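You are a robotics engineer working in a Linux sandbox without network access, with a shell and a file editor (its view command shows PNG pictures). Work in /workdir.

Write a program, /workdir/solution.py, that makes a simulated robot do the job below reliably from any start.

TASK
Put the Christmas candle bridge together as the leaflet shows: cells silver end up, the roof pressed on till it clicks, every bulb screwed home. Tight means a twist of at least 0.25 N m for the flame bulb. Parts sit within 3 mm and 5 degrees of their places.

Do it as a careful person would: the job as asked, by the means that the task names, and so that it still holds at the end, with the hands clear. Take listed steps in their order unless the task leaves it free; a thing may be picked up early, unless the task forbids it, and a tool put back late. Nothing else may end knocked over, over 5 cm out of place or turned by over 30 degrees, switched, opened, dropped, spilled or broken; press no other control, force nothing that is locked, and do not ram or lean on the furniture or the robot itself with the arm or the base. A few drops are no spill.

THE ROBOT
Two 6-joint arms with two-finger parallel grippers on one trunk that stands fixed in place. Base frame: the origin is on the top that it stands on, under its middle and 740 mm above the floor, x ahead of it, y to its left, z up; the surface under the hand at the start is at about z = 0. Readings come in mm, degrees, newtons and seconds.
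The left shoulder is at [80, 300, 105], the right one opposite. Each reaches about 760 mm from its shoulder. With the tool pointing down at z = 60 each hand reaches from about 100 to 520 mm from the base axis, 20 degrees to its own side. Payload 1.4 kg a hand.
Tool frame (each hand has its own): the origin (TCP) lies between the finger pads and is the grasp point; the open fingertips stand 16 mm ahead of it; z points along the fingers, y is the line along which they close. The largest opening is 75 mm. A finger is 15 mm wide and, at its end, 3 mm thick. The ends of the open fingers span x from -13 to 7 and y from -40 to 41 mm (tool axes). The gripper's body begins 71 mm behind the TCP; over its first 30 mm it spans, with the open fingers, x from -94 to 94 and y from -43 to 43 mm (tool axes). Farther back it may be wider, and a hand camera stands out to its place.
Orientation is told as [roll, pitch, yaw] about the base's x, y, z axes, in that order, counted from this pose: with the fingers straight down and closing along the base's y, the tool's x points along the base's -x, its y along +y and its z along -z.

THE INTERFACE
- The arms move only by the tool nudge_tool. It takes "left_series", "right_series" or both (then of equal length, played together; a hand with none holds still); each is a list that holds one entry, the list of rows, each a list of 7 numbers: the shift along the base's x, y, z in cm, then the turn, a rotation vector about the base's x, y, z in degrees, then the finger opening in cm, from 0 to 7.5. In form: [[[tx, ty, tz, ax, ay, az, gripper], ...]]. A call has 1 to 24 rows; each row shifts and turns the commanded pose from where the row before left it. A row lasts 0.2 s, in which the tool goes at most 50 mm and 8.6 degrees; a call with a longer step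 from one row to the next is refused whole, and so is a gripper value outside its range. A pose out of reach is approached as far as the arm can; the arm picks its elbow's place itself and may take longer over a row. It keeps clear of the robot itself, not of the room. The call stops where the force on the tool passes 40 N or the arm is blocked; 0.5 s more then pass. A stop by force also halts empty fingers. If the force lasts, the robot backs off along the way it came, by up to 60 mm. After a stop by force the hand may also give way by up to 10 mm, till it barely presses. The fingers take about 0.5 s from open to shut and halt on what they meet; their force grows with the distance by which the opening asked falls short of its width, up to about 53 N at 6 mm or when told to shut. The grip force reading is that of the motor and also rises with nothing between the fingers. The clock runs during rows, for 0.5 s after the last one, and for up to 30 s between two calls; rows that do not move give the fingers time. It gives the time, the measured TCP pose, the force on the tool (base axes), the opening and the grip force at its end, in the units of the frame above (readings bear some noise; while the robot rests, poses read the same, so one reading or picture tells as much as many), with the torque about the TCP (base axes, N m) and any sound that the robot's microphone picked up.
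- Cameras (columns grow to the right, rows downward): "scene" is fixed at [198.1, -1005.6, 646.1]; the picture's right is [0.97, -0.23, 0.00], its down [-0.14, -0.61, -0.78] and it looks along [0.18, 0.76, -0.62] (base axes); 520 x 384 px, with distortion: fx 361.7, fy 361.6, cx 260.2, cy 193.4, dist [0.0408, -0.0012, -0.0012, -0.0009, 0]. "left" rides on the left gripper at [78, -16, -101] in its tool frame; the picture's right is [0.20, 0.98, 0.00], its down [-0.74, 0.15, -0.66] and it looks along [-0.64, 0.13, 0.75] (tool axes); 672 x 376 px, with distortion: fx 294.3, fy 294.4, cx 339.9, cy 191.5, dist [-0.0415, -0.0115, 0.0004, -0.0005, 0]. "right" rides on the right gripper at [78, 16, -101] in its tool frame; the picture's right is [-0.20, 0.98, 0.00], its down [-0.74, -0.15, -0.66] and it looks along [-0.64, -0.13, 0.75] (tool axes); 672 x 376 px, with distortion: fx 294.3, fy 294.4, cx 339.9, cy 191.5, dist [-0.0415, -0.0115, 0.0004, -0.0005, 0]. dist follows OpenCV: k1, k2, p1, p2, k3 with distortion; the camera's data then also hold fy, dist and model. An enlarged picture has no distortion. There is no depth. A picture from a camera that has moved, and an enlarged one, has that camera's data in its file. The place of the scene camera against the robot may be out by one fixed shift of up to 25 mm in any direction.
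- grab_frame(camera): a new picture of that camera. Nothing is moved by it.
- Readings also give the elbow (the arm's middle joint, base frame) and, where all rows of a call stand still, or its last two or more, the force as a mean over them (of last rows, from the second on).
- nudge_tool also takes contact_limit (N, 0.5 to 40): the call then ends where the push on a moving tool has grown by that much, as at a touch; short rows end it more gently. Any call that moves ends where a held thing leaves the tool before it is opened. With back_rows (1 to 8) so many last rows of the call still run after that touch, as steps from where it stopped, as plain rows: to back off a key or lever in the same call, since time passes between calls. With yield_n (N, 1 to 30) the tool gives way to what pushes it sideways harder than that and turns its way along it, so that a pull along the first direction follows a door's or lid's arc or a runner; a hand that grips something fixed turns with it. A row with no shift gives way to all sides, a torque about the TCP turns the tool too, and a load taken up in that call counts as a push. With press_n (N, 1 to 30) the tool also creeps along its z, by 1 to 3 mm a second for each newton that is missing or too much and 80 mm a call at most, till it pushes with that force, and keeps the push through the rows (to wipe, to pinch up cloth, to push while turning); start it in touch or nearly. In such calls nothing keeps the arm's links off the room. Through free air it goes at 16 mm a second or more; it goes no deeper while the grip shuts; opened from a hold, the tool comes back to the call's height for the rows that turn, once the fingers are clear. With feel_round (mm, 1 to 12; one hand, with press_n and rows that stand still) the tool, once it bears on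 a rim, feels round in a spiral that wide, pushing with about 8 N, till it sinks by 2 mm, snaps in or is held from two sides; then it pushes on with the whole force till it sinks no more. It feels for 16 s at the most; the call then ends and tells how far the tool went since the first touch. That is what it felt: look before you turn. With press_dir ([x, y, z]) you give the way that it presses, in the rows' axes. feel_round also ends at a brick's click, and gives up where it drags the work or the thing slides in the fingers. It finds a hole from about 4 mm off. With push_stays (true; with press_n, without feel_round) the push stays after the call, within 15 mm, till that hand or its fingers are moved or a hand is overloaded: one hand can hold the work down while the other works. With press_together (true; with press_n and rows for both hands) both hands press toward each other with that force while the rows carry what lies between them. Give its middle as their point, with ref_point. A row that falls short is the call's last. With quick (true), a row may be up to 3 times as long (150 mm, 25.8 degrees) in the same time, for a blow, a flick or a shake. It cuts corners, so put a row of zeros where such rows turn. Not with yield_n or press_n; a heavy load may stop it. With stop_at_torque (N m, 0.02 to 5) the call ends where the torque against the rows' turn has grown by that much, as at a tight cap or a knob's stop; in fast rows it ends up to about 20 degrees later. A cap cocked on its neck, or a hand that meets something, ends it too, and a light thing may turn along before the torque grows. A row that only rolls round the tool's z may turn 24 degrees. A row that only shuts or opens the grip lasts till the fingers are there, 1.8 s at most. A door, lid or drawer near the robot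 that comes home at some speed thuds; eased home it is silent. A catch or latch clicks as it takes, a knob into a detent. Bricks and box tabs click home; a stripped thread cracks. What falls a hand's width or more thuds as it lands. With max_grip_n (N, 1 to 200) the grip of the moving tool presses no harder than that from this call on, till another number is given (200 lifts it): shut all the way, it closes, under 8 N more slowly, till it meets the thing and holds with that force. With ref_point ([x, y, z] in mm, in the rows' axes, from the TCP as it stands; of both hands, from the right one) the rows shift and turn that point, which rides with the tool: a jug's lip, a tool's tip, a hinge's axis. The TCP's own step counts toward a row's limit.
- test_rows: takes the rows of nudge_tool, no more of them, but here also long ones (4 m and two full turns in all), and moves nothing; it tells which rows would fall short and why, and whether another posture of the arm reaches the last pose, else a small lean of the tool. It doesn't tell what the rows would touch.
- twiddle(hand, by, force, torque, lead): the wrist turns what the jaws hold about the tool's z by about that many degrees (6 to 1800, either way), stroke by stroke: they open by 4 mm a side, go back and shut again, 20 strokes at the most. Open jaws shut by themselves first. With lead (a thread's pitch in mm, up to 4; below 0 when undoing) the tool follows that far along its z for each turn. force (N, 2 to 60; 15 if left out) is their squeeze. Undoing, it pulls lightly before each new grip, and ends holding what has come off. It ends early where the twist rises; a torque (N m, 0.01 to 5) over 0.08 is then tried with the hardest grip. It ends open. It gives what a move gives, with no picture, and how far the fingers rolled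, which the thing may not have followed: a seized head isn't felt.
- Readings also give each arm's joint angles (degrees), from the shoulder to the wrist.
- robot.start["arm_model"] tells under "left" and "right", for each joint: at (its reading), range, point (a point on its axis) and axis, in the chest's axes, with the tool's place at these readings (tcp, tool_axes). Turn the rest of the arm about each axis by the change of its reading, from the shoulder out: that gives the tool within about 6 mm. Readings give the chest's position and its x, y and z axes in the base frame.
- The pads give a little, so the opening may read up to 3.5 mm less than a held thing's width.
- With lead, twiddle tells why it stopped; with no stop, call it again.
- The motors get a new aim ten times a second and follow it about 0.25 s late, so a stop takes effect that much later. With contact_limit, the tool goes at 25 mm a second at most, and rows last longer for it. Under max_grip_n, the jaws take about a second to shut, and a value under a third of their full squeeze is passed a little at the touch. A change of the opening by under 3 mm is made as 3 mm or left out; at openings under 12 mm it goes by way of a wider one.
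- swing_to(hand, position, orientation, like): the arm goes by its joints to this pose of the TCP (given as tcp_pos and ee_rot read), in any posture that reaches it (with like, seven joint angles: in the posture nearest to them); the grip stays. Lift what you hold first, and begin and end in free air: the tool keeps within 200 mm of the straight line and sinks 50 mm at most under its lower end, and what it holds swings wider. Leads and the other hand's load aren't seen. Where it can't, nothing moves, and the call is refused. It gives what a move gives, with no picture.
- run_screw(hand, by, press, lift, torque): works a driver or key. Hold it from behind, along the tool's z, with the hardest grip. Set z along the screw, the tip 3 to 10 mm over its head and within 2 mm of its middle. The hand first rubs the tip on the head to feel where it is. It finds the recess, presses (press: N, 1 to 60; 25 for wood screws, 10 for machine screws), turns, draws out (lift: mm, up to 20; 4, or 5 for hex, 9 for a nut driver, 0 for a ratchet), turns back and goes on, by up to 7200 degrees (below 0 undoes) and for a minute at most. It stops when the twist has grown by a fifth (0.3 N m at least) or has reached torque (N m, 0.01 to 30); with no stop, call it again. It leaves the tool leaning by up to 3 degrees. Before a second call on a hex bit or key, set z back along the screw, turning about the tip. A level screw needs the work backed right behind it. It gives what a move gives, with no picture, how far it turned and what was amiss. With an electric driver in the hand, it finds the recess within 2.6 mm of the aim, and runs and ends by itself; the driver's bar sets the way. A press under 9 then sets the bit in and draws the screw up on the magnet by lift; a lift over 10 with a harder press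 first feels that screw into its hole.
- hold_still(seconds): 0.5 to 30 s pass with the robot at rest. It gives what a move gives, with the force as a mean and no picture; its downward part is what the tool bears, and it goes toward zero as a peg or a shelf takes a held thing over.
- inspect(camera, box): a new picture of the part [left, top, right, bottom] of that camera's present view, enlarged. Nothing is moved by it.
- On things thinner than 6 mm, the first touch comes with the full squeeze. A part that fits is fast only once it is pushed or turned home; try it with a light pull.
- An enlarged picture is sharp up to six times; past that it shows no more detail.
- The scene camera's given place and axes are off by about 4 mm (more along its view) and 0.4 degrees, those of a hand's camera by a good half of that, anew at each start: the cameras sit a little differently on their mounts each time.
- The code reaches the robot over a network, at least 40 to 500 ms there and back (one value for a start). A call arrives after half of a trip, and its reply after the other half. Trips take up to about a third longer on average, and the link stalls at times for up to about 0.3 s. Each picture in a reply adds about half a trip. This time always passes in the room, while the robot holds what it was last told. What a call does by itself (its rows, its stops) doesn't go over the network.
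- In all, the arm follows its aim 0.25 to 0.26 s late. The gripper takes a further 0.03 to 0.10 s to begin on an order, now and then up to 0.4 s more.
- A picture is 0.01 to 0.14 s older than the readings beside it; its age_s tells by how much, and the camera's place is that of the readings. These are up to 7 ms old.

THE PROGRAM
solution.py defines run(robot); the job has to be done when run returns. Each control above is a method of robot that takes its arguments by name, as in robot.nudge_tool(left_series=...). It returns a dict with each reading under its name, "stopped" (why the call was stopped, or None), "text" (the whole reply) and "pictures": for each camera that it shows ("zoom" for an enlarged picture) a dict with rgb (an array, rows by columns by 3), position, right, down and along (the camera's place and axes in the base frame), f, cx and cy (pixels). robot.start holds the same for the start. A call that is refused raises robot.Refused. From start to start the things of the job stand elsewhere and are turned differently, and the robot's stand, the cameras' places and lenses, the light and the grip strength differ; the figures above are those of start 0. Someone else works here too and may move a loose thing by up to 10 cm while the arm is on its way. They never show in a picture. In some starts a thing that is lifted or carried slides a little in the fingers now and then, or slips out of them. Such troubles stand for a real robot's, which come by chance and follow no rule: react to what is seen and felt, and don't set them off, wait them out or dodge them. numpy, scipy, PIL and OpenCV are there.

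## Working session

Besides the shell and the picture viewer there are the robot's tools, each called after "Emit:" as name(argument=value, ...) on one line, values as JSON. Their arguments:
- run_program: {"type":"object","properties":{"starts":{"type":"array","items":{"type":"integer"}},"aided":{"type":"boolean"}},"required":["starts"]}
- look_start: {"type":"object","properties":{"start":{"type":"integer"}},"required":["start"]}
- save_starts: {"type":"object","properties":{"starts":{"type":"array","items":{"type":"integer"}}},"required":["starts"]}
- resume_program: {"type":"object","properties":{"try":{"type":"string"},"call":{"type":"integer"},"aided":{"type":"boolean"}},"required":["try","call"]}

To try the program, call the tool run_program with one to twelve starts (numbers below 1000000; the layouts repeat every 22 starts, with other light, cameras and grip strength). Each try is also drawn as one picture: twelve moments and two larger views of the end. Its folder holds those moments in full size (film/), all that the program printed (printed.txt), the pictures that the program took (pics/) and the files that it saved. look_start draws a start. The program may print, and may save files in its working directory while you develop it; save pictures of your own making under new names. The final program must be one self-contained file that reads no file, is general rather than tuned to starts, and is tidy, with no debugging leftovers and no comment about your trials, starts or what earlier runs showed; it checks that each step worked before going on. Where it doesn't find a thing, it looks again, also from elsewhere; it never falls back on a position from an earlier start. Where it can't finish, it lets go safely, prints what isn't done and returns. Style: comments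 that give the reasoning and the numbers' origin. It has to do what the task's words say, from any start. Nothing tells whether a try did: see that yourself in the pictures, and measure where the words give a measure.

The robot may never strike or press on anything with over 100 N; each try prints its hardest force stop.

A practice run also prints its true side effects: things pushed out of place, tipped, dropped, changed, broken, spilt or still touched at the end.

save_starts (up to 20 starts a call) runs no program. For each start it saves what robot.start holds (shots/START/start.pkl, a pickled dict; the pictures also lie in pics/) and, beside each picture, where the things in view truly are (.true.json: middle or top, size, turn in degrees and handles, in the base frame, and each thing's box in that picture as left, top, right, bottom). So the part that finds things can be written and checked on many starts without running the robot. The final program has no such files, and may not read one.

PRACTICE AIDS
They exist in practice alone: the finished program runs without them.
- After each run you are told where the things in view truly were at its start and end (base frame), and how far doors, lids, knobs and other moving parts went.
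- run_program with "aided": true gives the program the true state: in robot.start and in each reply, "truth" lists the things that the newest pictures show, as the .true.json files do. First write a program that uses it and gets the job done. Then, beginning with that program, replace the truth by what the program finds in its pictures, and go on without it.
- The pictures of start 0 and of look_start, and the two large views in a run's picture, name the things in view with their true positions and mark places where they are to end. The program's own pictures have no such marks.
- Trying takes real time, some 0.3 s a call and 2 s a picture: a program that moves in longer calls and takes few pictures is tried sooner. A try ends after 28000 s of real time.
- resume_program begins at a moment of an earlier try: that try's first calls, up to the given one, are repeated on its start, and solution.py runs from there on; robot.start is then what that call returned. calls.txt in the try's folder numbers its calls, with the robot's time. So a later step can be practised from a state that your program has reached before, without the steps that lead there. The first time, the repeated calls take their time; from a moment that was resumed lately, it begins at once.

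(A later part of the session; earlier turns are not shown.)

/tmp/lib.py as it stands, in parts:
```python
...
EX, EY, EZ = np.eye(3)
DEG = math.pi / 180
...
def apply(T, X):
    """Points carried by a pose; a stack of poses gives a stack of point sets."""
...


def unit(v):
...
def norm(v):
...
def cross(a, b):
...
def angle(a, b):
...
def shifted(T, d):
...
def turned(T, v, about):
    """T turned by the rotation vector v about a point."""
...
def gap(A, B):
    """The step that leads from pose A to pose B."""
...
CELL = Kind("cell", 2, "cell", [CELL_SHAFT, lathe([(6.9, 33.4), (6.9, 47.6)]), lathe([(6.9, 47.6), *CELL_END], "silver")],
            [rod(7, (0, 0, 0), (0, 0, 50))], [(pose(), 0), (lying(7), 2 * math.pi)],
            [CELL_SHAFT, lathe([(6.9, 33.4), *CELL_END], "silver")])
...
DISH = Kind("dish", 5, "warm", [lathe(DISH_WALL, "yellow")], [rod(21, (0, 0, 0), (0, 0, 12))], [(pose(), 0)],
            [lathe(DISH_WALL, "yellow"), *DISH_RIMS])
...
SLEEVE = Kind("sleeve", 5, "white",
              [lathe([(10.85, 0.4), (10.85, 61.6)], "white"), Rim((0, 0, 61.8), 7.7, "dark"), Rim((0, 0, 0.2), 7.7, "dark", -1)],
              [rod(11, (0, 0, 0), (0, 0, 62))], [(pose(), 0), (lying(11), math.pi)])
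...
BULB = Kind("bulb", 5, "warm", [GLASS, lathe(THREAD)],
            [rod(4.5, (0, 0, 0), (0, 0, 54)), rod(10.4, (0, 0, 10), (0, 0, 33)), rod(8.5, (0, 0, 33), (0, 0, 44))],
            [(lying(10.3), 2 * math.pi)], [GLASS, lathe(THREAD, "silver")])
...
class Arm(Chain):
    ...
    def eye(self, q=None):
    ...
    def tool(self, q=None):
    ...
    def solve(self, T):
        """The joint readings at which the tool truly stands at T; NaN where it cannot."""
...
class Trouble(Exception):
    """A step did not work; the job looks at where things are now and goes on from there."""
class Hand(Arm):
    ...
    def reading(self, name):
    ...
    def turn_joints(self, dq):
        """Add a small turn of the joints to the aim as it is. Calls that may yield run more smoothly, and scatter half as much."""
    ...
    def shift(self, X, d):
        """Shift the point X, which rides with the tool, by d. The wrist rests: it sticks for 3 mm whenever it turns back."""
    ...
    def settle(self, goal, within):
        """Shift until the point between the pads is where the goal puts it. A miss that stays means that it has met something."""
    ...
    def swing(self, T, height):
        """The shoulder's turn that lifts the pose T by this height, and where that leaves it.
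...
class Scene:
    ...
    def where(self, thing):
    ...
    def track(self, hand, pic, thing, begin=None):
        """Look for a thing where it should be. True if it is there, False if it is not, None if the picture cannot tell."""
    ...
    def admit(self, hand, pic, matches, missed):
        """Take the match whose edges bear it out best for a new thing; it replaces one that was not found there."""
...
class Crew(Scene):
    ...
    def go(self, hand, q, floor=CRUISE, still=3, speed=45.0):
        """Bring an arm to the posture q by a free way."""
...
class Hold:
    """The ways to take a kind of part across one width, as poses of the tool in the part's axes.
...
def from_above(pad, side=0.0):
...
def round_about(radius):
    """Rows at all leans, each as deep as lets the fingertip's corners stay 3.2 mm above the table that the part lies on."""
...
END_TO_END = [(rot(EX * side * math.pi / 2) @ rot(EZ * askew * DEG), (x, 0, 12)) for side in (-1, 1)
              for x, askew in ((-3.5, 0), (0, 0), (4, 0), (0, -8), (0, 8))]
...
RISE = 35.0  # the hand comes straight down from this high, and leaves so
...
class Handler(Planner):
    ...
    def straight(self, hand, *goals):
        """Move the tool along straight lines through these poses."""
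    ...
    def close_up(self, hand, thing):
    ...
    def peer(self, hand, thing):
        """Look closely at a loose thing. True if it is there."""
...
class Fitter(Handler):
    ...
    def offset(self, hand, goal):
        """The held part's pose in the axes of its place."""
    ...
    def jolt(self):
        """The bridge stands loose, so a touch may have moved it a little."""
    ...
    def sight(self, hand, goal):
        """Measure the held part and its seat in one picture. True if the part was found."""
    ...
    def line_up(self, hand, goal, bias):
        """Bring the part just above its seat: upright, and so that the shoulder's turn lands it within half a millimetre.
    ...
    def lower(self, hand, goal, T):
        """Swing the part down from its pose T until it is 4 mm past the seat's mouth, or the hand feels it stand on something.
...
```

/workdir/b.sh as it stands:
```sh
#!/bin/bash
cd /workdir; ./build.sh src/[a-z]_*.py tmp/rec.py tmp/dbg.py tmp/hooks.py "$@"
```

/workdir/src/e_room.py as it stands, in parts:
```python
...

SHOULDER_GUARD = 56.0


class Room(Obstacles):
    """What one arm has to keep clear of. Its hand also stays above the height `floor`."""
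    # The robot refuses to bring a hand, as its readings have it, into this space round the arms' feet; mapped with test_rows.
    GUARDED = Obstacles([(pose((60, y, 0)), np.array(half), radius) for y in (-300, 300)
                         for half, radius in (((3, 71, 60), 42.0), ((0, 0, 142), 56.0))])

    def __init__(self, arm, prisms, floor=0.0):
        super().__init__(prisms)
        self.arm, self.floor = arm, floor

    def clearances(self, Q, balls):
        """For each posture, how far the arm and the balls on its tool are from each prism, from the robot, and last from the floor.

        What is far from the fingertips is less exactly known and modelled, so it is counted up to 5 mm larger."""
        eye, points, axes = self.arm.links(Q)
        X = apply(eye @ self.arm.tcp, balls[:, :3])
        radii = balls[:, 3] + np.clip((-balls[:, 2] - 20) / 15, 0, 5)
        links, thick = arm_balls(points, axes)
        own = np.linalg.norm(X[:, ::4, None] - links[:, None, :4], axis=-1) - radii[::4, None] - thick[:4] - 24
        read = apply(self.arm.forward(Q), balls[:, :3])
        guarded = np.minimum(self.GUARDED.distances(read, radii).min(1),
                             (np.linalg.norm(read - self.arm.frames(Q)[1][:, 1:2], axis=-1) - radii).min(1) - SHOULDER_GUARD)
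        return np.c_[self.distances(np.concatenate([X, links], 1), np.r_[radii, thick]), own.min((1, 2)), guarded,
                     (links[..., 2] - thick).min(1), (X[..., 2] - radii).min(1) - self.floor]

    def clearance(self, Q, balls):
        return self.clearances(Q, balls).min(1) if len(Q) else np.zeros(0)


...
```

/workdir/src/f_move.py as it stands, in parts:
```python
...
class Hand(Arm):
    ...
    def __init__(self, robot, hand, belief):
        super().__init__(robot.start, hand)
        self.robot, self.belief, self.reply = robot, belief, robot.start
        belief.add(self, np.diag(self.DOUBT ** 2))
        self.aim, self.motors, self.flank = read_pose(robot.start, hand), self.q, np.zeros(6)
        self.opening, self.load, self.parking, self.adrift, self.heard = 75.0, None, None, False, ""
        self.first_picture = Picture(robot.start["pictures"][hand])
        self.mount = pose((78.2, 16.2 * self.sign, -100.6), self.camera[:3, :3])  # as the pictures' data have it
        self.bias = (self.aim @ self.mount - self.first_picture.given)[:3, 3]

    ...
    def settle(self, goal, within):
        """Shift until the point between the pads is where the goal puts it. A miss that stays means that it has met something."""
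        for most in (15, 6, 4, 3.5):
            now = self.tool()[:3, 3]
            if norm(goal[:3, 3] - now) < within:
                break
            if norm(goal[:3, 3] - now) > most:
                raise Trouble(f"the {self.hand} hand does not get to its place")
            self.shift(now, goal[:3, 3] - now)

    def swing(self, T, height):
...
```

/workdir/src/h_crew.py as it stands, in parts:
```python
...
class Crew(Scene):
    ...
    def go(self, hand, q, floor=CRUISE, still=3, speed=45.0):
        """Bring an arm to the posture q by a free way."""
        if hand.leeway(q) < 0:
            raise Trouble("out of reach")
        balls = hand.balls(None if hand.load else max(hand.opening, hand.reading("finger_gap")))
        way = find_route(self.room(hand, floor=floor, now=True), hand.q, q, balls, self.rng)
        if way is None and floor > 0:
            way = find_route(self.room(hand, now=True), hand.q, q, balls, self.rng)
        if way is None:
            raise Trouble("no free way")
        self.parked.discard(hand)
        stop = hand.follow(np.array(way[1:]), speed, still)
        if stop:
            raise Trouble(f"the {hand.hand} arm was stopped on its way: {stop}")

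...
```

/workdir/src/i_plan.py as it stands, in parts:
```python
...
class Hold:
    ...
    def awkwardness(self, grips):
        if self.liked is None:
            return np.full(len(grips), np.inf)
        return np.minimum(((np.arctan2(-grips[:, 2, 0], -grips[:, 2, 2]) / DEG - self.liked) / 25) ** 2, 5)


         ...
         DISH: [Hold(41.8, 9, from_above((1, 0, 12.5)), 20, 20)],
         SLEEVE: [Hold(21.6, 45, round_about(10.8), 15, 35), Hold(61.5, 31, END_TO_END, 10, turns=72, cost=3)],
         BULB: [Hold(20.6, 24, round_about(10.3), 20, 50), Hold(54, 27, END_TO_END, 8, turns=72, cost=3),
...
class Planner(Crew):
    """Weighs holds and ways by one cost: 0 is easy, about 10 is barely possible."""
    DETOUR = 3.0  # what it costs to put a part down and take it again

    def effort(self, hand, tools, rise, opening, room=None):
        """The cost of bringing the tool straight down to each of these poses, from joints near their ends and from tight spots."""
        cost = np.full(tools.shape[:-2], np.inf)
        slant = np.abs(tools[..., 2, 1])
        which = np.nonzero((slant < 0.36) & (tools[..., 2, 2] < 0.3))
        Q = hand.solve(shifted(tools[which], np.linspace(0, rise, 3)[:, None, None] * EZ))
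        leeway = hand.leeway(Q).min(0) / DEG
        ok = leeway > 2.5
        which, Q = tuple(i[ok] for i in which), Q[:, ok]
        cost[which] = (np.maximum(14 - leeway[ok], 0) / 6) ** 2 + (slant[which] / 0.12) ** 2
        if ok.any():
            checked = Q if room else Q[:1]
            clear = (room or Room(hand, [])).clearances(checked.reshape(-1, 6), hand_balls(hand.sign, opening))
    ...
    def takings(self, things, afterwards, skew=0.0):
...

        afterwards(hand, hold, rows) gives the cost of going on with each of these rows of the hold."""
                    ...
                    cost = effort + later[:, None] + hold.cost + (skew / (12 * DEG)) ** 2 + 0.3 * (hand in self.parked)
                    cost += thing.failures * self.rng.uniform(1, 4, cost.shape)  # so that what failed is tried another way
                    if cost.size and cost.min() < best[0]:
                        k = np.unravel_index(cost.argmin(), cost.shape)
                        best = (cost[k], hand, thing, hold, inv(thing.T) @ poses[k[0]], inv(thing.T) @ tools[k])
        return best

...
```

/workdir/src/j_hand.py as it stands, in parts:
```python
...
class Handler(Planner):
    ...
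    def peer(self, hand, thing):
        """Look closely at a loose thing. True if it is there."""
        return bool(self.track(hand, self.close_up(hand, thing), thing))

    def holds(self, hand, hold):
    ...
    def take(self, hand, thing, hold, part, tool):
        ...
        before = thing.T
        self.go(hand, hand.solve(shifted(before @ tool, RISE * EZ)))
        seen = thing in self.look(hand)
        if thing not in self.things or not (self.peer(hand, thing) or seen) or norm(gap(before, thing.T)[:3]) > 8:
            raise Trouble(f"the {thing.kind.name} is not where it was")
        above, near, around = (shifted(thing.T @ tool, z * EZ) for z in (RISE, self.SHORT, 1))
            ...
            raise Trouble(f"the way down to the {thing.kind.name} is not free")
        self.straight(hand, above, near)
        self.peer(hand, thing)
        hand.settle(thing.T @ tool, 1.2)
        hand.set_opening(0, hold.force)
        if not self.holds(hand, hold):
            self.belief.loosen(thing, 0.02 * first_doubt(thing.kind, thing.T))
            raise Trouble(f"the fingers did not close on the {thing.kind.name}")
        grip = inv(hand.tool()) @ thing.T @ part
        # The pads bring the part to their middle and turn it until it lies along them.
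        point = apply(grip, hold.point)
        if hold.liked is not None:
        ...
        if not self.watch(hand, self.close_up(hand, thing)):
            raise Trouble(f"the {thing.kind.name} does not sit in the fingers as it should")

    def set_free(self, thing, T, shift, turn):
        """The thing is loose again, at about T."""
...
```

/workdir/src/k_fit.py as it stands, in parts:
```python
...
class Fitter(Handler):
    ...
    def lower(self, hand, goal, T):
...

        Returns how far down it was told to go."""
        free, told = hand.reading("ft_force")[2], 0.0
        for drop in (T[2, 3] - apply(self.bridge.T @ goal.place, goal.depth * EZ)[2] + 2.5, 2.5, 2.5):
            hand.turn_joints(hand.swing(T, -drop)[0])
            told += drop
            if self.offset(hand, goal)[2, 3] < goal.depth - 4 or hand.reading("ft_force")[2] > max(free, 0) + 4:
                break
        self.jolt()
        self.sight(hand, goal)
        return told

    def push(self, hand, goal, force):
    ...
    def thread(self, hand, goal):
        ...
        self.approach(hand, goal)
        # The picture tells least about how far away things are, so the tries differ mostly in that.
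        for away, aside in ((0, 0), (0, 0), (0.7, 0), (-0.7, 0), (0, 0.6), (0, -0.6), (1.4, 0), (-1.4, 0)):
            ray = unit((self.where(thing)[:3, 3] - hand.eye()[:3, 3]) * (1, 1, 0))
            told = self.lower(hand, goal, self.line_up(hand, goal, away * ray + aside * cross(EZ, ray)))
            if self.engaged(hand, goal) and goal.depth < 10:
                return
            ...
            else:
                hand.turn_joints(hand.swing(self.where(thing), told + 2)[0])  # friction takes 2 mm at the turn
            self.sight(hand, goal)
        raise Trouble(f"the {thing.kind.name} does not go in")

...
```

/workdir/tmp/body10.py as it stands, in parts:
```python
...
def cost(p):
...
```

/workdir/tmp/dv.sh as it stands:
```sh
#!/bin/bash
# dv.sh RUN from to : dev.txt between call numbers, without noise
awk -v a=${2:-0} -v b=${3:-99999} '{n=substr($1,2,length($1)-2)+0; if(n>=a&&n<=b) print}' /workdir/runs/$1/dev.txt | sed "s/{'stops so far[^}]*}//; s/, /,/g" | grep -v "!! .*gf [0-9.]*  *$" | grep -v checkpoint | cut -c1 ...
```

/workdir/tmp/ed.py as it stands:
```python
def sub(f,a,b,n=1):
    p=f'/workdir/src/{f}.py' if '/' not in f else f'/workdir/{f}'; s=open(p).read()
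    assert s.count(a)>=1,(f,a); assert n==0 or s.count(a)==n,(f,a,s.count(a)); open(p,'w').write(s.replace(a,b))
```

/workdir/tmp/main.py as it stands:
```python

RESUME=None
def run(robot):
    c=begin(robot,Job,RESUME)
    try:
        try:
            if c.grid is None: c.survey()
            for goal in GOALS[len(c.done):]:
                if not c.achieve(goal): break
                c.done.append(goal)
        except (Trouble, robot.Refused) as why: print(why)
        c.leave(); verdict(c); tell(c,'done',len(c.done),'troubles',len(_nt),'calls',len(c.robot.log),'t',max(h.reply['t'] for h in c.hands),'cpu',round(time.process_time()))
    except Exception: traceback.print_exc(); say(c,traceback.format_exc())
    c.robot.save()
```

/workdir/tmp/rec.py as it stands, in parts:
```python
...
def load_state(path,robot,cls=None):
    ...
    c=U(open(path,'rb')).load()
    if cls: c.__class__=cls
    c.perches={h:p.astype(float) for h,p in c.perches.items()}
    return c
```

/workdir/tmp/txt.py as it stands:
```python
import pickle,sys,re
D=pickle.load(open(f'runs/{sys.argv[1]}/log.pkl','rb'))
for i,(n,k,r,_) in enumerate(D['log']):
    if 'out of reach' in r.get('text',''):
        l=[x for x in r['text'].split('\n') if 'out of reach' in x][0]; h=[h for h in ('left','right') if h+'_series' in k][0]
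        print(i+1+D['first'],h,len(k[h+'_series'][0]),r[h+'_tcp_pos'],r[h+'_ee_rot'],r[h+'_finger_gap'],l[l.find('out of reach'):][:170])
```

```bash
cd /workdir; cat > tmp/e2.py <<'E'
from ed import sub
sub('e_room',"""SHOULDER_GUARD = 56.0


class Room""","class Room")
sub('e_room',"""    # The robot refuses to bring a hand, as its readings have it, into this space round the arms' feet; mapped with test_rows.
""","""    # The robot refuses to bring a hand, as its readings have it, into this space round the arms' feet, or so near to its own
    # shoulder; both mapped with test_rows.
    SHOULDER_GUARD = 53.0
""")
sub('e_room',"- radii).min(1) - SHOULDER_GUARD)","- radii).min(1) - self.SHOULDER_GUARD)")
# settle
sub('f_move',"""        \"\"\"Shift until the point between the pads is where the goal puts it. A miss that stays means that it has met something.\"\"\"
        for most in (15, 6, 4, 3.5):
            now = self.tool()[:3, 3]
            if norm(goal[:3, 3] - now) < within:
                break
            if norm(goal[:3, 3] - now) > most:
                raise Trouble(f"the {self.hand} hand does not get to its place")
            self.shift(now, goal[:3, 3] - now)
""","""        \"\"\"Shift until the point between the pads is where the goal puts it, or the hand has met something just short of there.\"\"\"
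        free = max(self.reading("ft_force")[2], 0)
        for k in range(7):
            miss = goal[:3, 3] - self.tool()[:3, 3]
            if norm(miss) < within + 0.2 * k or norm(miss) > 15 or k == 6 or self.reading("ft_force")[2] > free + 6:
                break
            self.shift(self.tool()[:3, 3], miss)
        if norm(miss) > 3.5:
            raise Trouble(f"the {self.hand} hand does not get to its place")
""")
sub('f_move',"""        self.opening, self.load, self.parking, self.adrift, self.heard = 75.0, None, None, False, \"\"
""","""        self.opening, self.load, self.parking, self.heard = 75.0, None, None, \"\"
        self.adrift = self.barred = False
""")
sub('f_move',"""        if stop:
            self.reply = self.robot.hold_still""","""        self.barred = "robot's body" in self.reply["text"]
        if stop:
            self.reply = self.robot.hold_still""")
# planner
sub('i_plan',"""        return np.minimum(((np.arctan2(-grips[:, 2, 0], -grips[:, 2, 2]) / DEG - self.liked) / 25) ** 2, 5)
""","""        over = np.arctan2(-grips[:, 2, 0], -grips[:, 2, 2]) / DEG - self.liked
        return np.minimum((over / 25) ** 2, 5) + np.clip((over - 20) / 3, 0, 10)  # leaning more, it loses sight of the bridge
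""")
sub('i_plan',"""SLEEVE: [Hold(21.6, 45, round_about(10.8), 15, 35), Hold(61.5, 31, END_TO_END, 10, turns=72, cost=3)],""",
"""SLEEVE: [Hold(21.6, 45, round_about(10.8), 15, 35), Hold(21.6, 58, from_above((0.5, 0, 13)), 20, 30, cost=2),
                  Hold(61.5, 31, END_TO_END, 10, turns=72, cost=3)],""")
sub('i_plan',"""                    cost += thing.failures * self.rng.uniform(1, 4, cost.shape)  # so that what failed is tried another way
""","""                    cost += thing.failures
                    for T in self.mishaps:  # so that what failed is tried another way, some 25 degrees or 15 mm off
                        cost += 3 * np.exp(-(((tools - T)[..., :3, :] / (0.6, 0.6, 0.6, 15)) ** 2).sum((-1, -2)))
""")
sub('i_plan',"""    DETOUR = 3.0  # what it costs to put a part down and take it again

""","""    DETOUR = 3.0  # what it costs to put a part down and take it again

    def __init__(self, robot):
        super().__init__(robot)
        self.mishaps = []  # the tool's poses at which taking a part has failed

""")
# take
sub('j_hand',"""        self.go(hand, hand.solve(shifted(before @ tool, RISE * EZ)))
        seen""","""        self.mishaps.append(before @ tool)  # until it has worked
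        self.go(hand, hand.solve(shifted(before @ tool, RISE * EZ)))
        seen""")
sub('j_hand',"""        self.straight(hand, above, near)
        self.peer(hand, thing)
        hand.settle(thing.T @ tool, 1.2)
""","""        try:
            self.straight(hand, above, near)
            self.peer(hand, thing)
            hand.settle(thing.T @ tool, 1.2)
        except Trouble:
            # Beside its own feet the robot may refuse the last millimetres; the pads may reach the part all the same.
            miss = gap(hand.tool(), thing.T @ tool)
            if not (hand.barred and norm(miss[:2]) < 5 and abs(miss[2]) < 13):
                raise
""")
sub('j_hand',"""does not sit in the fingers as it should")
""","""does not sit in the fingers as it should")
        self.mishaps.pop()
""")
sub('j_hand',"""        return bool(self.track(hand, self.close_up(hand, thing), thing))
""","""        pic = self.close_up(hand, thing)
        found = self.track(hand, pic, thing)
        if not found and thing.kind is BULB:  # from afar its two ends are easily taken for each other
            self.admit(hand, pic, [(BULB, turned(thing.T, EZ * math.pi, apply(thing.T, 26 * EZ)))], [thing])
        return bool(found)
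""")
sub('j_hand',"""        if thing not in self.things or not (self.peer(hand, thing) or seen) or norm(gap(before, thing.T)[:3]) > 8:
""","""        seen = thing in self.things and (self.peer(hand, thing) or seen)
        if not seen or thing not in self.things or norm(gap(before, thing.T)[:3]) > 8:
""")
# fit
sub('k_fit',"""        Returns how far down it was told to go.\"\"\"
        free, told = hand.reading("ft_force")[2], 0.0
        for drop in (T[2, 3] - apply(self.bridge.T @ goal.place, goal.depth * EZ)[2] + 2.5, 2.5, 2.5):
            hand.turn_joints(hand.swing(T, -drop)[0])
            told += drop
            if self.offset(hand, goal)[2, 3] < goal.depth - 4 or hand.reading("ft_force")[2] > max(free, 0) + 4:
                break
        self.jolt()
        self.sight(hand, goal)
        return told
""","""        Returns how far down it was told to go, and whether it stands.\"\"\"
        free, told = max(hand.reading("ft_force")[2], 0), 0.0
        for drop in (T[2, 3] - apply(self.bridge.T @ goal.place, goal.depth * EZ)[2] + 2.5, 2.5, 2.5):
            hand.turn_joints(hand.swing(T, -drop)[0])
            told, stands = told + drop, hand.reading("ft_force")[2] > free + 4
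            if stands or self.offset(hand, goal)[2, 3] < goal.depth - 4:
                break
        self.jolt()
        if stands or goal.kind not in (CELL, SLEEVE):  # these two sit firmly in the fingers; the others may have tipped unfelt
            self.sight(hand, goal)
        return told, stands
""")
sub('k_fit',"""        # The picture tells least about how far away things are, so the tries differ mostly in that.
        for away, aside in ((0, 0), (0, 0), (0.7, 0), (-0.7, 0), (0, 0.6), (0, -0.6), (1.4, 0), (-1.4, 0)):
            ray = unit((self.where(thing)[:3, 3] - hand.eye()[:3, 3]) * (1, 1, 0))
            told = self.lower(hand, goal, self.line_up(hand, goal, away * ray + aside * cross(EZ, ray)))
""","""        # A picture tells least about how far away a part is, so the tries differ mostly in that. Once it has stood on the rim,
        # its true height is known, and with it how far it is off along the line of sight. Blur makes wide parts look farther.
        errors = [-0.5 * (goal.kind in (DISH, SLEEVE))]
        for away, aside in ((0, 0), (0, 0), (0, 0), (0.8, 0), (-0.8, 0), (0, 0.6), (0, -0.6), (1.6, 0), (-1.6, 0)):
            ray = self.where(thing)[:3, 3] - hand.eye()[:3, 3]
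            ahead, slope = unit(ray * (1, 1, 0)), -ray[2] / norm(ray[:2])
            bias = (np.median(errors[-3:]) + away) * ahead + aside * cross(EZ, ahead)
            told, stands = self.lower(hand, goal, self.line_up(hand, goal, bias))
""")
sub('k_fit',"""            else:
                hand.turn_joints(hand.swing(self.where(thing), told + 2)[0])""","""            else:
                T = self.offset(hand, goal)
                if stands and slope > 0.4 and goal.kind in (CELL, DISH, SLEEVE):
                    height = T[2, 3] + 7.5 * angle(T[:3, 2], EZ) + 0.3 - goal.depth  # of the edge that it stands on
                    errors.append(np.clip(height / slope, -3, 3))
                hand.turn_joints(hand.swing(self.where(thing), told + 2)[0])""")
E
./py tmp/e2.py && ./b.sh tmp/main.py && cat tmp/plan1.py | head -40; time ./py tmp/dry3.py 3 | tail -5
```

```text
from rs import *
def lean_of(G): return round(math.degrees(math.atan2(-G[2,0],-G[2,2])))
for s in sys.argv[1:]:
    c=load_state(f'states/s{s}.pkl' if s.isdigit() else s,Dummy(0),Job); c.parts={}; c.dead_ends=0; t0=time.time(); out=[]
    for goal in GOALS:
        for leg in range(8):
            if not c.loose(goal.kind): out.append(goal.name+' none'); break
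            try: (hand,t,hold,P,G),st=c.plan(goal)
            except Trouble: out.append(f'{goal.name} FAIL {[t.T[:3,3].round().tolist() for t in c.loose(goal.kind)]}'); break
            cost=c.effort(hand,(t.T@G)[None],RISE,hold.width+12,c.room(hand,[t]))[0]; G=inv(P)@G; t.holder=hand; t.grip=inv(G)
            f=c.fitting(hand,hold,goal,G[None])[0].min() if t.kind is goal.kind else np.inf; via=np.inf
            if st is not None:
                l,tools=c.laying(hand,hold,st,G[None]); via=l.min(initial=np.inf)
            t.holder=None; sk=round(angle(P[:3,2]*np.sign(P[2,2]),EZ)/DEG); e='E'*(hold.liked is None)+t.kind.name*(t.kind is not goal.kind)
            if f<=via:
                (cost+f>3) and out.append(f'{goal.name[0]+goal.name[-1]} {hand.hand[0]}{lean_of(G)} {cost:.0f}+{f:.0f}'+f' sk{sk}'*(sk>0)); t.place=goal.place; break
            k=np.unravel_index(l.argmin(),l.shape); t.T=st[0][k[0]]; out.append(f'[{e}{hand.hand[0]}{lean_of(G)} {cost:.0f}'+f' sk{sk}'*(sk>0)+']')
    print(s,f'{time.time()-t0:.0f}s',' | '.join(out),flush=True)Traceback (most recent call last):
  File "/tmp/lib.py", line 2630, in run
    if not c.achieve(goal): break
           ~~~~~~~~~^^^^^^
  File "/tmp/lib.py", line 2445, in achieve
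    self.attempt(goal)
    ~~~~~~~~~~~~^^^^^^
  File "/tmp/lib.py", line 2538, in g
    r=f(self,*a,**k)
  File "/tmp/lib.py", line 2393, in attempt
    hand = self.fetch(goal)
  File "/tmp/lib.py", line 2374, in fetch
    (hand, thing, hold, part, tool), stations = self.plan(goal)
                                                ~~~~~~~~~^^^^^^
  File "/tmp/lib.py", line 2355, in plan
    taking, stations = self.choose(free, goal)
                       ~~~~~~~~~~~^^^^^^^^^^^^
  File "/tmp/lib.py", line 2538, in g
    r=f(self,*a,**k)
  File "/tmp/lib.py", line 1893, in choose
    best = self.takings(things, lambda hand, hold, rows: self.fitting(hand, hold, goal, hold.grips[rows])[0].min(1))
  File "/tmp/lib.py", line 1882, in takings
    for T in self.mishaps:  # so that what failed is tried another way, some 25 degrees or 15 mm off
             ^^^^^^^^^^^^
AttributeError: 'Job' object has no attribute 'mishaps'

real	0m0.533s
user	0m0.472s
sys	0m0.051s
```

```bash
cd /workdir; python3 - <<'E'
s=open('tmp/rec.py').read()
s=s.replace("    if cls: c.__class__=cls\n","    if cls: c.__class__=cls\n    c.__dict__.setdefault('mishaps',[])\n    for h in c.hands: h.__dict__.setdefault('barred',False)\n")
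open('tmp/rec.py','w').write(s)
E
./b.sh tmp/main.py; time ./py tmp/dry3.py 3 | tail -3; (./py tmp/plan1.py 1 2 3 7 12 13 17 18 > /tmp/p1.txt &  ./py tmp/plan1.py 0 4 5 6 8 9 10 11 14 15 16 19 21 > /tmp/p2.txt; wait); cat /tmp/p1.txt /tmp/p2.txt
```

```text
done 13 troubles 12 calls 1774 t 1 cpu 15
1 30s [sleever-20 0] | [r-30 1] | [r95 0] | [r-45 0] | [Er-164 0] | [Er-90 3]
2 24s [sleevel-55 0] | [r90 0] | [r-110 1] | [r85 3] | [Er126 1]
3 14s b5 r75 1+3 | [r130 0] | [r-75 0] | [r-110 2]
7 19s d3 r45 0+5 | [r95 0] | [r110 0] | [r105 0] | [r-45 0] | [Er-90 0]
12 29s [l-55 0] | [r-75 0] | [r95 0] | [r-80 0] | [r130 0] | [r-80 0]
13 28s [l5 0] | [l-55 0] | [r-85 0] | [r105 0] | [r-75 0] | [Er131 0] | [Er-77 1]
17 14s [l-20 0] | [Er155 0] | [Er80 0] | [Er120 1]
18 16s c2 l-5 2+2 | d3 l35 2+2 | [l-55 0] | [r100 0] | [r-95 1] | [Er-90 2]
0 14s d3 r15 2+1 | [r-100 0] | [Er131 0]
4 28s [l15 0] | [sleevel-55 0] | [r-95 0] | [r125 0] | [Er90 0] | [Er-55 0]
5 20s [l-15 0] | [r-85 0] | [r115 0] | [r105 0] | [r-50 0 sk12]
6 22s [r-95 0] | [r90 0] | [r-95 0] | [Er100 0]
8 21s [l-55 0] | b1 r70 2+1 | [r95 0] | [r105 0] | [r-75 0] | [r120 0]
9 28s [l5 0] | [r-50 0] | [r-80 0] | [r-90 0] | [r105 0] | [r125 0] | [r-105 0]
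10 26s [sleevel-55 1] | [l120 0] | [r-95 0] | [r95 0] | [r100 0]
11 34s [r50 0] | [sleever-55 0] | [r-70 0] | [r-90 0] | [r-95 0] | [r-45 1] | [Er100 2]
14 20s [l-45 inf sk12] | [r95 0] | [r-85 0] | [r95 0 sk32]
15 15s d3 r45 0+5 | [r-80 0] | [r105 0] | [r140 1] | [r-45 2] | [r130 2]
16 14s d3 l20 0+3 | b5 r75 1+3 | [r100 0] | [r-65 0] | [r-80 0]
19 20s [l-55 0] | [r100 0] | [r95 0] | [r125 0] | [r-95 3]
21 19s d3 r45 0+5 | [r-100 0] | [r-75 0] | [r-90 0] | [r-45 0]
real	0m15.683s
user	0m15.220s
sys	0m0.266s
```

```bash
cd /workdir; cat tmp/dry3.py; grep TROUBLE dev.txt /tmp/dev.txt tmp/dev.txt 2>/dev/null | head -5
```

```text
# dry run of the dev program from a saved survey, with perception stubbed: ./py tmp/dry3.py STATE
from rp import *
from dry import Dummy
g=prog('tmp/main.py'); globals().update({k:v for k,v in g.items() if k[0]!='_'})
class D2(Dummy):
    tw=0
    def hold_still(s,**k): return s.r
    def nudge_tool(s,**k):
        h=[h for h in c.hands if h.hand+'_series' in k][0]; rows=np.array(k[h.hand+'_series'][0]); tw=h.opening==0 and h.load is None and np.abs(rows[:,5]).sum()>15 and h.reading('finger_gap')>5
        if 'press_n' in k and not tw:
            d=0.5 if not(h.load and getattr(c,'goal',None)) else min(c.offset(h,c.goal)[2,3],len(rows)*k['press_n']/3)
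            s.T[h.hand]=shifted(s.T[h.hand],np.array(k['press_dir'])*d)
        r=super().nudge_tool(**k); r['t']=1; r['heard']='snap' if 'press_n' in k and not tw else ''
        if not r['heard']: del r['heard']
        s.tw+=tw; r[h.hand+'_ft_torque']=[0,0,0.4*(tw and s.tw%5==0)]
        if h.opening==0 and getattr(c,'w',0): r[h.hand+'_finger_gap']=c.w
        return r
R=D2(int(sys.argv[1])); rec=Recorder(R); rec.first=0; c=load_state(f'/workdir/states/s{sys.argv[1]}.pkl',rec,Job); g['_C'][:]=[c]; c.parts={}; c.done=[]; c.wanted=None; c.dead_ends=0
for h in c.hands: h.adrift=False; h.heard=''; h.note_picture=lambda p:None; h.mount=np.eye(4); h.aim=R.T[h.hand]=h.forward(h.q); h.motors=h.q; h.reply=R.r
c.fits={k.name:'' for k in PARTS+(BRIDGE,)}; c.pic=None
Crew.look=lambda c,h:list(c.things); Crew.enlarged=lambda *a:None; Handler.peer=lambda *a:True; Handler.watch=lambda *a:True; Fitter.view=lambda *a:True; Fitter.examine=lambda *a:np.eye(4); Handler.holds=lambda *a:True
t0=Handler.take
def tk(c,hand,t,hold,*a): c.w=hold.width; t0(c,hand,t,hold,*a)
Handler.take=tk; g['snapshot']=lambda *a:None; g['checkpoint']=lambda c:None; g['begin']=lambda *a:c; rec.save=lambda **k:None
if len(sys.argv)>2: exec(sys.argv[2])
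t=time.time(); g['run'](R); print(R.n,'calls',time.time()-t)
```

```bash
cd /workdir; head -12 tmp/rp.py; f=$(ls -t $(find /tmp /workdir -maxdepth 2 -name dev.txt) | head -1); echo $f; grep TROUBLE $f | head -14 | cut -c1-150; grep -B12 -m1 TROUBLE $f | cut -c1-150
```

```text
# offline replay of a logged try with the present code: G=prog(); c=resume(G,run,checkpoint)
from dev import *
import traceback
class End(Exception): pass
class Replay:
    class Refused(Exception): pass
    def __init__(s,run,at=0):
        s.D=loadlog(run); s.first=s.D.get('first',0); s.n=max(at-s.first,0); s.start=s.D['start'] if s.n==0 else s.D['log'][s.n-1][2]
    def __getattr__(s,name):
        def f(**k):
            if s.n>=len(s.D['log']): raise End('log ends')
            n,kk,r,_=s.D['log'][s.n]
/tmp/dry/dev.txt
[333] TROUBLE the bulb does not come tight ['run', 'achieve', 'attempt', 'screw']
[474] TROUBLE the bulb does not come tight ['run', 'achieve', 'attempt', 'screw']
[599] TROUBLE the bulb does not come tight ['run', 'achieve', 'attempt', 'screw']
[726] TROUBLE the bulb does not come tight ['run', 'achieve', 'attempt', 'screw']
[853] TROUBLE the bulb does not come tight ['run', 'achieve', 'attempt', 'screw']
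[994] TROUBLE the bulb does not come tight ['run', 'achieve', 'attempt', 'screw']
[1119] TROUBLE the bulb does not come tight ['run', 'achieve', 'attempt', 'screw']
[1260] TROUBLE the bulb does not come tight ['run', 'achieve', 'attempt', 'screw']
[1391] TROUBLE the bulb does not come tight ['run', 'achieve', 'attempt', 'screw']
[1510] TROUBLE the bulb does not come tight ['run', 'achieve', 'attempt', 'screw']
[1629] TROUBLE the bulb does not come tight ['run', 'achieve', 'attempt', 'screw']
[1770] TROUBLE the bulb does not come tight ['run', 'achieve', 'attempt', 'screw']
[304]   twist -37 F[-0.8, 0.3, 1.4] M[0.0, 0.0, 0.4] gap 20.6 gf 0.0  
[305]   twist -37 F[-0.8, 0.3, 1.4] M[0.0, 0.0, 0.0] gap 20.6 gf 0.0  
[306]   twist -37 F[-0.8, 0.3, 1.4] M[0.0, 0.0, 0.0] gap 20.6 gf 0.0  
[312]   twist -37 F[-0.8, 0.3, 1.4] M[0.0, 0.0, 0.0] gap 20.6 gf 0.0  
[313]   twist -37 F[-0.8, 0.3, 1.4] M[0.0, 0.0, 0.0] gap 20.6 gf 0.0  
[314]   twist -37 F[-0.8, 0.3, 1.4] M[0.0, 0.0, 0.4] gap 20.6 gf 0.0  
[320]   twist -37 F[-0.8, 0.3, 1.4] M[0.0, 0.0, 0.0] gap 20.6 gf 0.0  
[321]   twist -37 F[-0.8, 0.3, 1.4] M[0.0, 0.0, 0.0] gap 20.6 gf 0.0  
[322]   twist -37 F[-0.8, 0.3, 1.4] M[0.0, 0.0, 0.0] gap 20.6 gf 0.0  
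[328]   twist -37 F[-0.8, 0.3, 1.4] M[0.0, 0.0, 0.0] gap 20.6 gf 0.0  
[329]   twist -37 F[-0.8, 0.3, 1.4] M[0.0, 0.0, 0.4] gap 20.6 gf 0.0  
[330]   twist -37 F[-0.8, 0.3, 1.4] M[0.0, 0.0, 0.0] gap 20.6 gf 0.0  
[333] TROUBLE the bulb does not come tight ['run', 'achieve', 'attempt', 'screw']find: ‘/tmp/bash_tool_fd52113f-f8e1-4473-b8ba-b8f5e2b7bbe0’: Permission denied
```

```bash
cd /workdir; sed -i 's/0.4\*(tw and/0.6*(tw and/' tmp/dry3.py; ./py tmp/dry3.py 17 | tail -3; ./b.sh tmp/main.py; rm -rf runs/02[5-7]*/pics
```

```text
done 18 troubles 0 calls 408 t 1 cpu 22
```

Emit:
run_program(starts=[83,68,69,73,79,84], aided=true)

```text
start 83: the program ran to its end; ended at 2022 s after 1260 calls; force stops 0; side effects: none; picture: runs/033_start83/film.png
truly, at the start (base frame, mm): drip dish middle [140.0, 239.0, 6.0], turned 38.0 degrees; candle sleeve middle [108.0, 203.0, 31.0], turned -1.0 degrees; drip dish middle [267.0, 250.0, 6.0], turned 63.0 degrees; candle sleeve middle [268.0, -21.0, 31.0], turned 130.0 degrees; drip dish middle [246.0, -205.0, 6.0], turned 41.0 degrees; candle sleeve middle [78.0, -28.0, 10.0], turned -106.0 degrees; drip dish middle [122.0, 49.0, 6.0], turned 117.0 degrees; candle sleeve middle [475.0, 90.0, 31.0], turned -50.0 degrees; drip dish middle [252.0, -86.0, 6.0], turned 134.0 degrees; candle sleeve middle [338.0, 135.0, 31.0], turned 65.0 degrees; green cell middle [514.0, -192.0, 25.0], turned -143.0 degrees; green cell middle [248.0, -333.0, 30.0], turned -109.0 degrees; flame bulb middle [290.0, -651.0, 10.0], turned 64.0 degrees; flame bulb middle [363.0, -670.0, 10.0], turned -69.0 degrees; flame bulb middle [354.0, -489.0, 10.0], turned 89.0 degrees; flame bulb middle [191.0, -413.0, 10.0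], turned -8.0 degrees
truly, at the end (base frame, mm): drip dish middle [413.0, -207.0, 94.0], turned -133.0 degrees; candle sleeve middle [414.0, -136.0, 98.0], turned -174.0 degrees; drip dish middle [414.0, -136.0, 70.0], turned -76.0 degrees; candle sleeve middle [415.0, -64.0, 74.0], turned 70.0 degrees; drip dish middle [412.0, -280.0, 70.0], turned -138.0 degrees; candle sleeve middle [413.0, -207.0, 122.0], turned -57.0 degrees; drip dish middle [414.0, -63.0, 46.0], turned 127.0 degrees; candle sleeve middle [413.0, -280.0, 98.0], turned -118.0 degrees; drip dish middle [412.0, -351.0, 46.0], turned -26.0 degrees; candle sleeve middle [412.0, -351.0, 74.0], turned -37.0 degrees; flame bulb middle [415.0, -63.0, 124.0], turned -30.0 degrees; flame bulb middle [414.0, -135.0, 148.0], turned 15.0 degrees; flame bulb middle [413.0, -279.0, 148.0], turned -64.0 degrees; flame bulb middle [412.0, -351.0, 124.0], turned 32.0 degrees; flame bulb middle [413.0, -207.0, 172.0], turned -55.0 degrees; cottage roof middle [343.0, -207.0, 67.0], turned 90.0 degrees
VERDICT ['green cell []']
done 18 troubles 1 calls 1260 t 2019.6 cpu 68

start 68: the program ran to its end; ended at 2045 s after 1325 calls; force stops 0; side effects: none; picture: runs/033_start68/film.png
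truly, at the start (base frame, mm): drip dish middle [287.0, 371.0, 6.0], turned -163.0 degrees; candle sleeve middle [328.0, 340.0, 10.0], turned 55.0 degrees; drip dish middle [453.0, 471.0, 6.0], turned -10.0 degrees; candle sleeve middle [278.0, 430.0, 31.0], turned -17.0 degrees; drip dish middle [270.0, 239.0, 6.0], turned 39.0 degrees; candle sleeve middle [449.0, 378.0, 31.0], turned 68.0 degrees; drip dish middle [232.0, -13.0, 6.0], turned 107.0 degrees; drip dish middle [119.0, -74.0, 6.0], turned 53.0 degrees; candle sleeve middle [192.0, 313.0, 31.0], turned -11.0 degrees; green cell middle [285.0, 51.0, 25.0], turned 78.0 degrees; green cell middle [329.0, -492.0, 25.0], turned -5.0 degrees; flame bulb middle [269.0, -270.0, 10.0], turned -149.0 degrees; flame bulb middle [349.0, -396.0, 10.0], turned -1.0 degrees; flame bulb middle [411.0, -519.0, 10.0], turned -66.0 degrees; flame bulb middle [229.0, -248.0, 10.0], turned 7.0 degrees; flame bulb middle [202.0, -328.0, 10.0], turned -7.0 degrees
truly, at the end (base frame, mm): drip dish middle [416.0, -1.0, 94.0], turned -125.0 degrees; candle sleeve middle [416.0, -1.0, 122.0], turned -170.0 degrees; drip dish middle [415.0, -73.0, 70.0], turned 43.0 degrees; candle sleeve middle [415.0, -145.0, 74.0], turned 36.0 degrees; candle sleeve middle [415.0, -72.0, 98.0], turned -46.0 degrees; drip dish middle [415.0, -145.0, 46.0], turned -27.0 degrees; flame bulb middle [415.0, -73.0, 148.0], turned -19.0 degrees; flame bulb middle [349.0, -396.0, 10.0], turned -1.0 degrees; flame bulb middle [414.0, -145.0, 124.0], turned 21.0 degrees; cottage roof middle [345.0, 0.0, 67.0], turned 90.0 degrees; bulb holder middle [383.0, -338.0, 9.0], turned -90.0 degrees; sleeve holder middle [390.0, 345.0, 17.0], turned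 -90.0 degrees
VERDICT ['green cell []', 'drip dish [(46, 0), (70, 0), (94, 0)]', 'candle sleeve [(74, 0), (98, 0), (98, 0), (122, 180)]', 'flame bulb [(124, 0), (124, 0), (148, 0), (148, 0)]']
done 17 troubles 4 calls 1325 t 2043.1 cpu 84

start 69: the program ran to its end; ended at 1792 s after 1310 calls; force stops 0; side effects: none; picture: runs/033_start69/film.png
truly, at the start (base frame, mm): drip dish middle [551.0, 459.0, 6.0], turned 33.0 degrees; candle sleeve middle [314.0, 320.0, 31.0], turned 101.0 degrees; drip dish middle [523.0, 325.0, 6.0], turned -39.0 degrees; candle sleeve middle [278.0, 442.0, 31.0], turned -16.0 degrees; drip dish middle [213.0, 395.0, 6.0], turned 111.0 degrees; candle sleeve middle [452.0, 339.0, 31.0], turned 12.0 degrees; candle sleeve middle [269.0, 337.0, 31.0], turned -40.0 degrees; drip dish middle [260.0, 178.0, 6.0], turned 98.0 degrees; candle sleeve middle [339.0, 587.0, 31.0], turned -154.0 degrees; green cell middle [250.0, 129.0, 25.0], turned 110.0 degrees; green cell middle [323.0, -214.0, 25.0], turned -139.0 degrees; flame bulb middle [433.0, -127.0, 10.0], turned 118.0 degrees; flame bulb middle [443.0, -395.0, 10.0], turned 11.0 degrees; flame bulb middle [456.0, -319.0, 10.0], turned 125.0 degrees; flame bulb middle [290.0, -374.0, 10.0], turned 10.0 degrees; flame bulb middle [210.0, -163.0, 10.0], turned 78.0 degrees
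truly, at the end (base frame, mm): drip dish middle [412.0, 31.0, 70.0], turned -27.0 degrees; candle sleeve middle [412.0, 31.0, 98.0], turned 40.0 degrees; drip dish middle [411.0, 175.0, 70.0], turned -180.0 degrees; candle sleeve middle [412.0, 102.0, 122.0], turned -120.0 degrees; drip dish middle [411.0, 247.0, 46.0], turned 37.0 degrees; candle sleeve middle [411.0, 247.0, 74.0], turned 13.0 degrees; drip dish middle [412.0, -42.0, 46.0], turned 179.0 degrees; candle sleeve middle [412.0, -41.0, 74.0], turned -56.0 degrees; drip dish middle [411.0, 103.0, 94.0], turned 68.0 degrees; candle sleeve middle [412.0, 174.0, 98.0], turned 113.0 degrees; flame bulb middle [411.0, 103.0, 172.0], turned 53.0 degrees; flame bulb middle [412.0, 31.0, 148.0], turned -100.0 degrees; flame bulb middle [411.0, 175.0, 148.0], turned -104.0 degrees; flame bulb middle [412.0, -41.0, 124.0], turned 80.0 degrees; flame bulb middle [411.0, 247.0, 124.0], turned 37.0 degrees; cottage roof middle [341.0, 102.0, 68.0], turned -89.0 degrees
VERDICT ['green cell []']
done 18 troubles 1 calls 1310 t 1791.3 cpu 69

start 73: the program ran to its end; ended at 2203 s after 1216 calls; force stops 0; side effects: none; picture: runs/033_start73/film.png
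truly, at the start (base frame, mm): drip dish middle [262.0, 169.0, 6.0], turned -91.0 degrees; candle sleeve middle [333.0, 53.0, 31.0], turned 41.0 degrees; drip dish middle [262.0, -260.0, 6.0], turned 167.0 degrees; candle sleeve middle [249.0, 94.0, 31.0], turned -99.0 degrees; drip dish middle [146.0, 130.0, 6.0], turned 51.0 degrees; candle sleeve middle [193.0, -89.0, 31.0], turned 73.0 degrees; drip dish middle [383.0, 239.0, 6.0], turned 56.0 degrees; candle sleeve middle [459.0, 156.0, 31.0], turned -178.0 degrees; drip dish middle [262.0, -75.0, 6.0], turned -87.0 degrees; candle sleeve middle [451.0, 75.0, 31.0], turned 133.0 degrees; green cell middle [188.0, -305.0, 25.0], turned -105.0 degrees; green cell middle [154.0, -429.0, 25.0], turned -136.0 degrees; flame bulb middle [301.0, -747.0, 10.0], turned -89.0 degrees; flame bulb middle [283.0, -628.0, 10.0], turned -42.0 degrees; flame bulb middle [445.0, -686.0, 10.0], turned -131.0 degrees; flame bulb middle [335.0, -540.0, 10.0], turned -40.0 degrees
truly, at the end (base frame, mm): drip dish middle [413.0, -227.0, 70.0], turned -119.0 degrees; candle sleeve middle [414.0, -443.0, 74.0], turned -124.0 degrees; drip dish middle [413.0, -371.0, 70.0], turned 141.0 degrees; candle sleeve middle [412.0, -156.0, 74.0], turned -139.0 degrees; drip dish middle [413.0, -156.0, 46.0], turned 1.0 degrees; candle sleeve middle [413.0, -228.0, 98.0], turned 27.0 degrees; drip dish middle [414.0, -299.0, 94.0], turned -2.0 degrees; candle sleeve middle [413.0, -299.0, 122.0], turned -150.0 degrees; drip dish middle [413.0, -444.0, 46.0], turned -139.0 degrees; candle sleeve middle [413.0, -371.0, 98.0], turned -24.0 degrees; flame bulb middle [413.0, -227.0, 148.0], turned -87.0 degrees; flame bulb middle [413.0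, -371.0, 148.0], turned -86.0 degrees; flame bulb middle [413.0, -299.0, 172.0], turned 3.0 degrees; flame bulb middle [413.0, -155.0, 124.0], turned -54.0 degrees; flame bulb middle [414.0, -443.0, 124.0], turned 12.0 degrees; cottage roof middle [343.0, -300.0, 67.0], turned -89.0 degrees
VERDICT ['green cell []']
done 18 troubles 2 calls 1216 t 2199.7 cpu 69

start 79: the simulator could not run this start; take another

start 84: the program ran to its end; ended at 2065 s after 1274 calls; force stops 0; side effects: none; picture: runs/033_start84/film.png
truly, at the start (base frame, mm): drip dish middle [471.0, 461.0, 6.0], turned -176.0 degrees; candle sleeve middle [332.0, 477.0, 31.0], turned -113.0 degrees; candle sleeve middle [475.0, 222.0, 31.0], turned 41.0 degrees; drip dish middle [226.0, 557.0, 6.0], turned -175.0 degrees; candle sleeve middle [264.0, 615.0, 31.0], turned -54.0 degrees; drip dish middle [582.0, 294.0, 6.0], turned -172.0 degrees; candle sleeve middle [446.0, 605.0, 10.0], turned 99.0 degrees; drip dish middle [249.0, 253.0, 6.0], turned 166.0 degrees; candle sleeve middle [238.0, 299.0, 31.0], turned -17.0 degrees; green cell middle [145.0, 272.0, 25.0], turned 28.0 degrees; green cell middle [131.0, -68.0, 25.0], turned -136.0 degrees; flame bulb middle [412.0, -395.0, 10.0], turned -35.0 degrees; flame bulb middle [325.0, -183.0, 10.0], turned -95.0 degrees; flame bulb middle [185.0, -208.0, 10.0], turned 122.0 degrees; flame bulb middle [437.0, -267.0, 10.0], turned -104.0 degrees; flame bulb middle [430.0, -338.0, 10.0], turned -119.0 degrees
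truly, at the end (base frame, mm): drip dish middle [412.0, 30.0, 70.0], turned 14.0 degrees; candle sleeve middle [412.0, -42.0, 74.0], turned -156.0 degrees; drip dish middle [411.0, 245.0, 46.0], turned -131.0 degrees; candle sleeve middle [412.0, 173.0, 98.0], turned 53.0 degrees; drip dish middle [412.0, 173.0, 70.0], turned -8.0 degrees; candle sleeve middle [411.0, 245.0, 74.0], turned -144.0 degrees; drip dish middle [412.0, -42.0, 46.0], turned 99.0 degrees; candle sleeve middle [412.0, 101.0, 122.0], turned -137.0 degrees; drip dish middle [412.0, 102.0, 94.0], turned -115.0 degrees; candle sleeve middle [412.0, 30.0, 98.0], turned -49.0 degrees; flame bulb middle [412.0, 29.0, 148.0], turned -11.0 degrees; flame bulb middle [412.0, 245.0, 124.0], turned 51.0 degrees; flame bulb middle [412.0, -43.0, 124.0], turned 64.0 degrees; flame bulb middle [412.0, 173.0, 148.0], turned 2.0 degrees; flame bulb middle [412.0, 101.0, 172.0], turned -33.0 degrees; cottage roof middle [342.0, 101.0, 67.0], turned 90.0 degrees
VERDICT ['green cell []']
done 18 troubles 7 calls 1274 t 2062.4 cpu 102
```

```bash
cd /workdir; for s in 83 68 69 73 84; do echo "-- $s"; grep TROUBLE runs/033_start$s/dev.txt | cut -c1-150; ./py tmp/txt.py 033_start$s | cut -c1-260; done; ./py tmp/leans.py 033; W=160 tmp/dv.sh 033_start68 1290 1330
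```

```text
-- 83
[454] TROUBLE the sleeve has left the fingers ['attempt', 'fetch', 'take', 'check_load']
-- 68
[362] TROUBLE the dish does not go in ['achieve', 'attempt', 'thread']
[1310] TROUBLE no bulb can be reached ['achieve', 'attempt', 'fetch', 'plan']
[1313] TROUBLE no bulb can be reached ['achieve', 'attempt', 'fetch', 'plan']
[1316] TROUBLE no bulb can be reached ['achieve', 'attempt', 'fetch', 'plan']
-- 69
[178] TROUBLE the right hand does not get to its place ['attempt', 'fetch', 'take', 'settle']
-- 73
[327] TROUBLE the dish cannot be fitted as it is held ['attempt', 'thread', 'approach']
[520] TROUBLE the right hand does not get to its place ['attempt', 'fetch', 'take', 'settle']
-- 84
[198] TROUBLE no free way ['attempt', 'fetch', 'take', 'go']
[198] TROUBLE no free way ['recover', 'search', 'look_from', 'go']
[199] TROUBLE no free way ['take', 'use', 'park', 'go']
[199] TROUBLE no free way ['recover', 'search', 'look_from', 'go']
[200] TROUBLE no free way ['take', 'use', 'park', 'go']
[200] TROUBLE no free way ['recover', 'search', 'look_from', 'go']
[1028] TROUBLE the way down to the bulb is not free ['attempt', 'fetch', 'take']
cell -11:1 2:1 4:1 4:1 8:3 8:1 8:1 8:1 14:1 20:1
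the 1:1 1:3 10:1 18:5 25:3
dish 9:1 9:1 12:1 12:1 13:3 14:1 14:1 15:1 19:1 19:1 20:2 20:9! 20:2 20:2 20:1 23:2 24:2 24:5 24:2 24:2 25:2 25:2 30:8 34:1 35:3 37:3 40:0!
sleeve 32:1 32:1 32:1 33:5 33:1 33:1 33:2 33:2 33:2 33:3 34:1 34:2 34:1 34:2 35:1 35:2 35:1 35:1 35:1 39:1 43:1 45:2 45:1 55:1 55:1
bulb 46:2(19) 53:1(13) 54:2 55:4 55:1 55:2(9) 55:1 55:2 55:2 56:1 56:1 56:1 56:1 56:4 56:1(9) 58:2 60:3(9) 61:1(13) 62:1 63:5 65:1 65:1(10) 65:4 70:4(0)
[1294]   twist -40 F[-2.0,1.8,10.0] M[-0.18,-0.04,0.07] gap 19.6 gf 35.1  
[1295]   twist -40 F[-4.3,1.9,5.6] M[0.18,0.06,0.64] gap 20.0 gf 36.4  
[1298]   examine bulb 4 109/113 46/52 [-1.0,-0.4,0.2] [0.0,0.1] bridge [4.2,-1.7,-0.3]
[1300] == bulb 3
[1300] search () {'most': 25}
[1304]   astray [0.3,-0.5,5.2,-0.5,-0.6,0.1] F[0.2,-0.7,-0.5] M[-0.02,-0.01,0.01] gap 41.8 gf 0.0  
[1310] searched cell:0 roof:0 dish:0 sleeve:0 bulb:1 bulb strip:1 peg strip:1 cell block:1
[1310] choose bulb 3 1 cost inf stations
[1310] TROUBLE no bulb can be reached ['achieve','attempt','fetch','plan']
[1311] search (array([ 146.4313223 ,-125.3507524 , 223.82542901]),) {'least': 1,'most': 6}
[1313] searched cell:0 roof:0 dish:0 sleeve:0 bulb:1 bulb strip:1 peg strip:1 cell block:1
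[1313] == bulb 3
[1313] choose bulb 3 1 cost inf stations
[1313] TROUBLE no bulb can be reached ['achieve','attempt','fetch','plan']
[1314] search (array([ 86.06372909, -6.84903954,187.88252834]),) {'least': 1,'most': 6}
[1316] searched cell:0 roof:0 dish:0 sleeve:0 bulb:1 bulb strip:1 peg strip:1 cell block:1
[1316] == bulb 3
[1316] choose bulb 3 1 cost inf stations
[1316] TROUBLE no bulb can be reached ['achieve','attempt','fetch','plan']
[1325] VERDICT ['green cell []','drip dish [(46,0),(70,0),(94,0)]','candle sleeve [(74,0),(98,0),(98,0),(122,180)]','flame bulb [(124,0),(124,0),(148,0),(148,0)
[1325] done 17 troubles 4 calls 1325 t 2043.1 cpu 84
```

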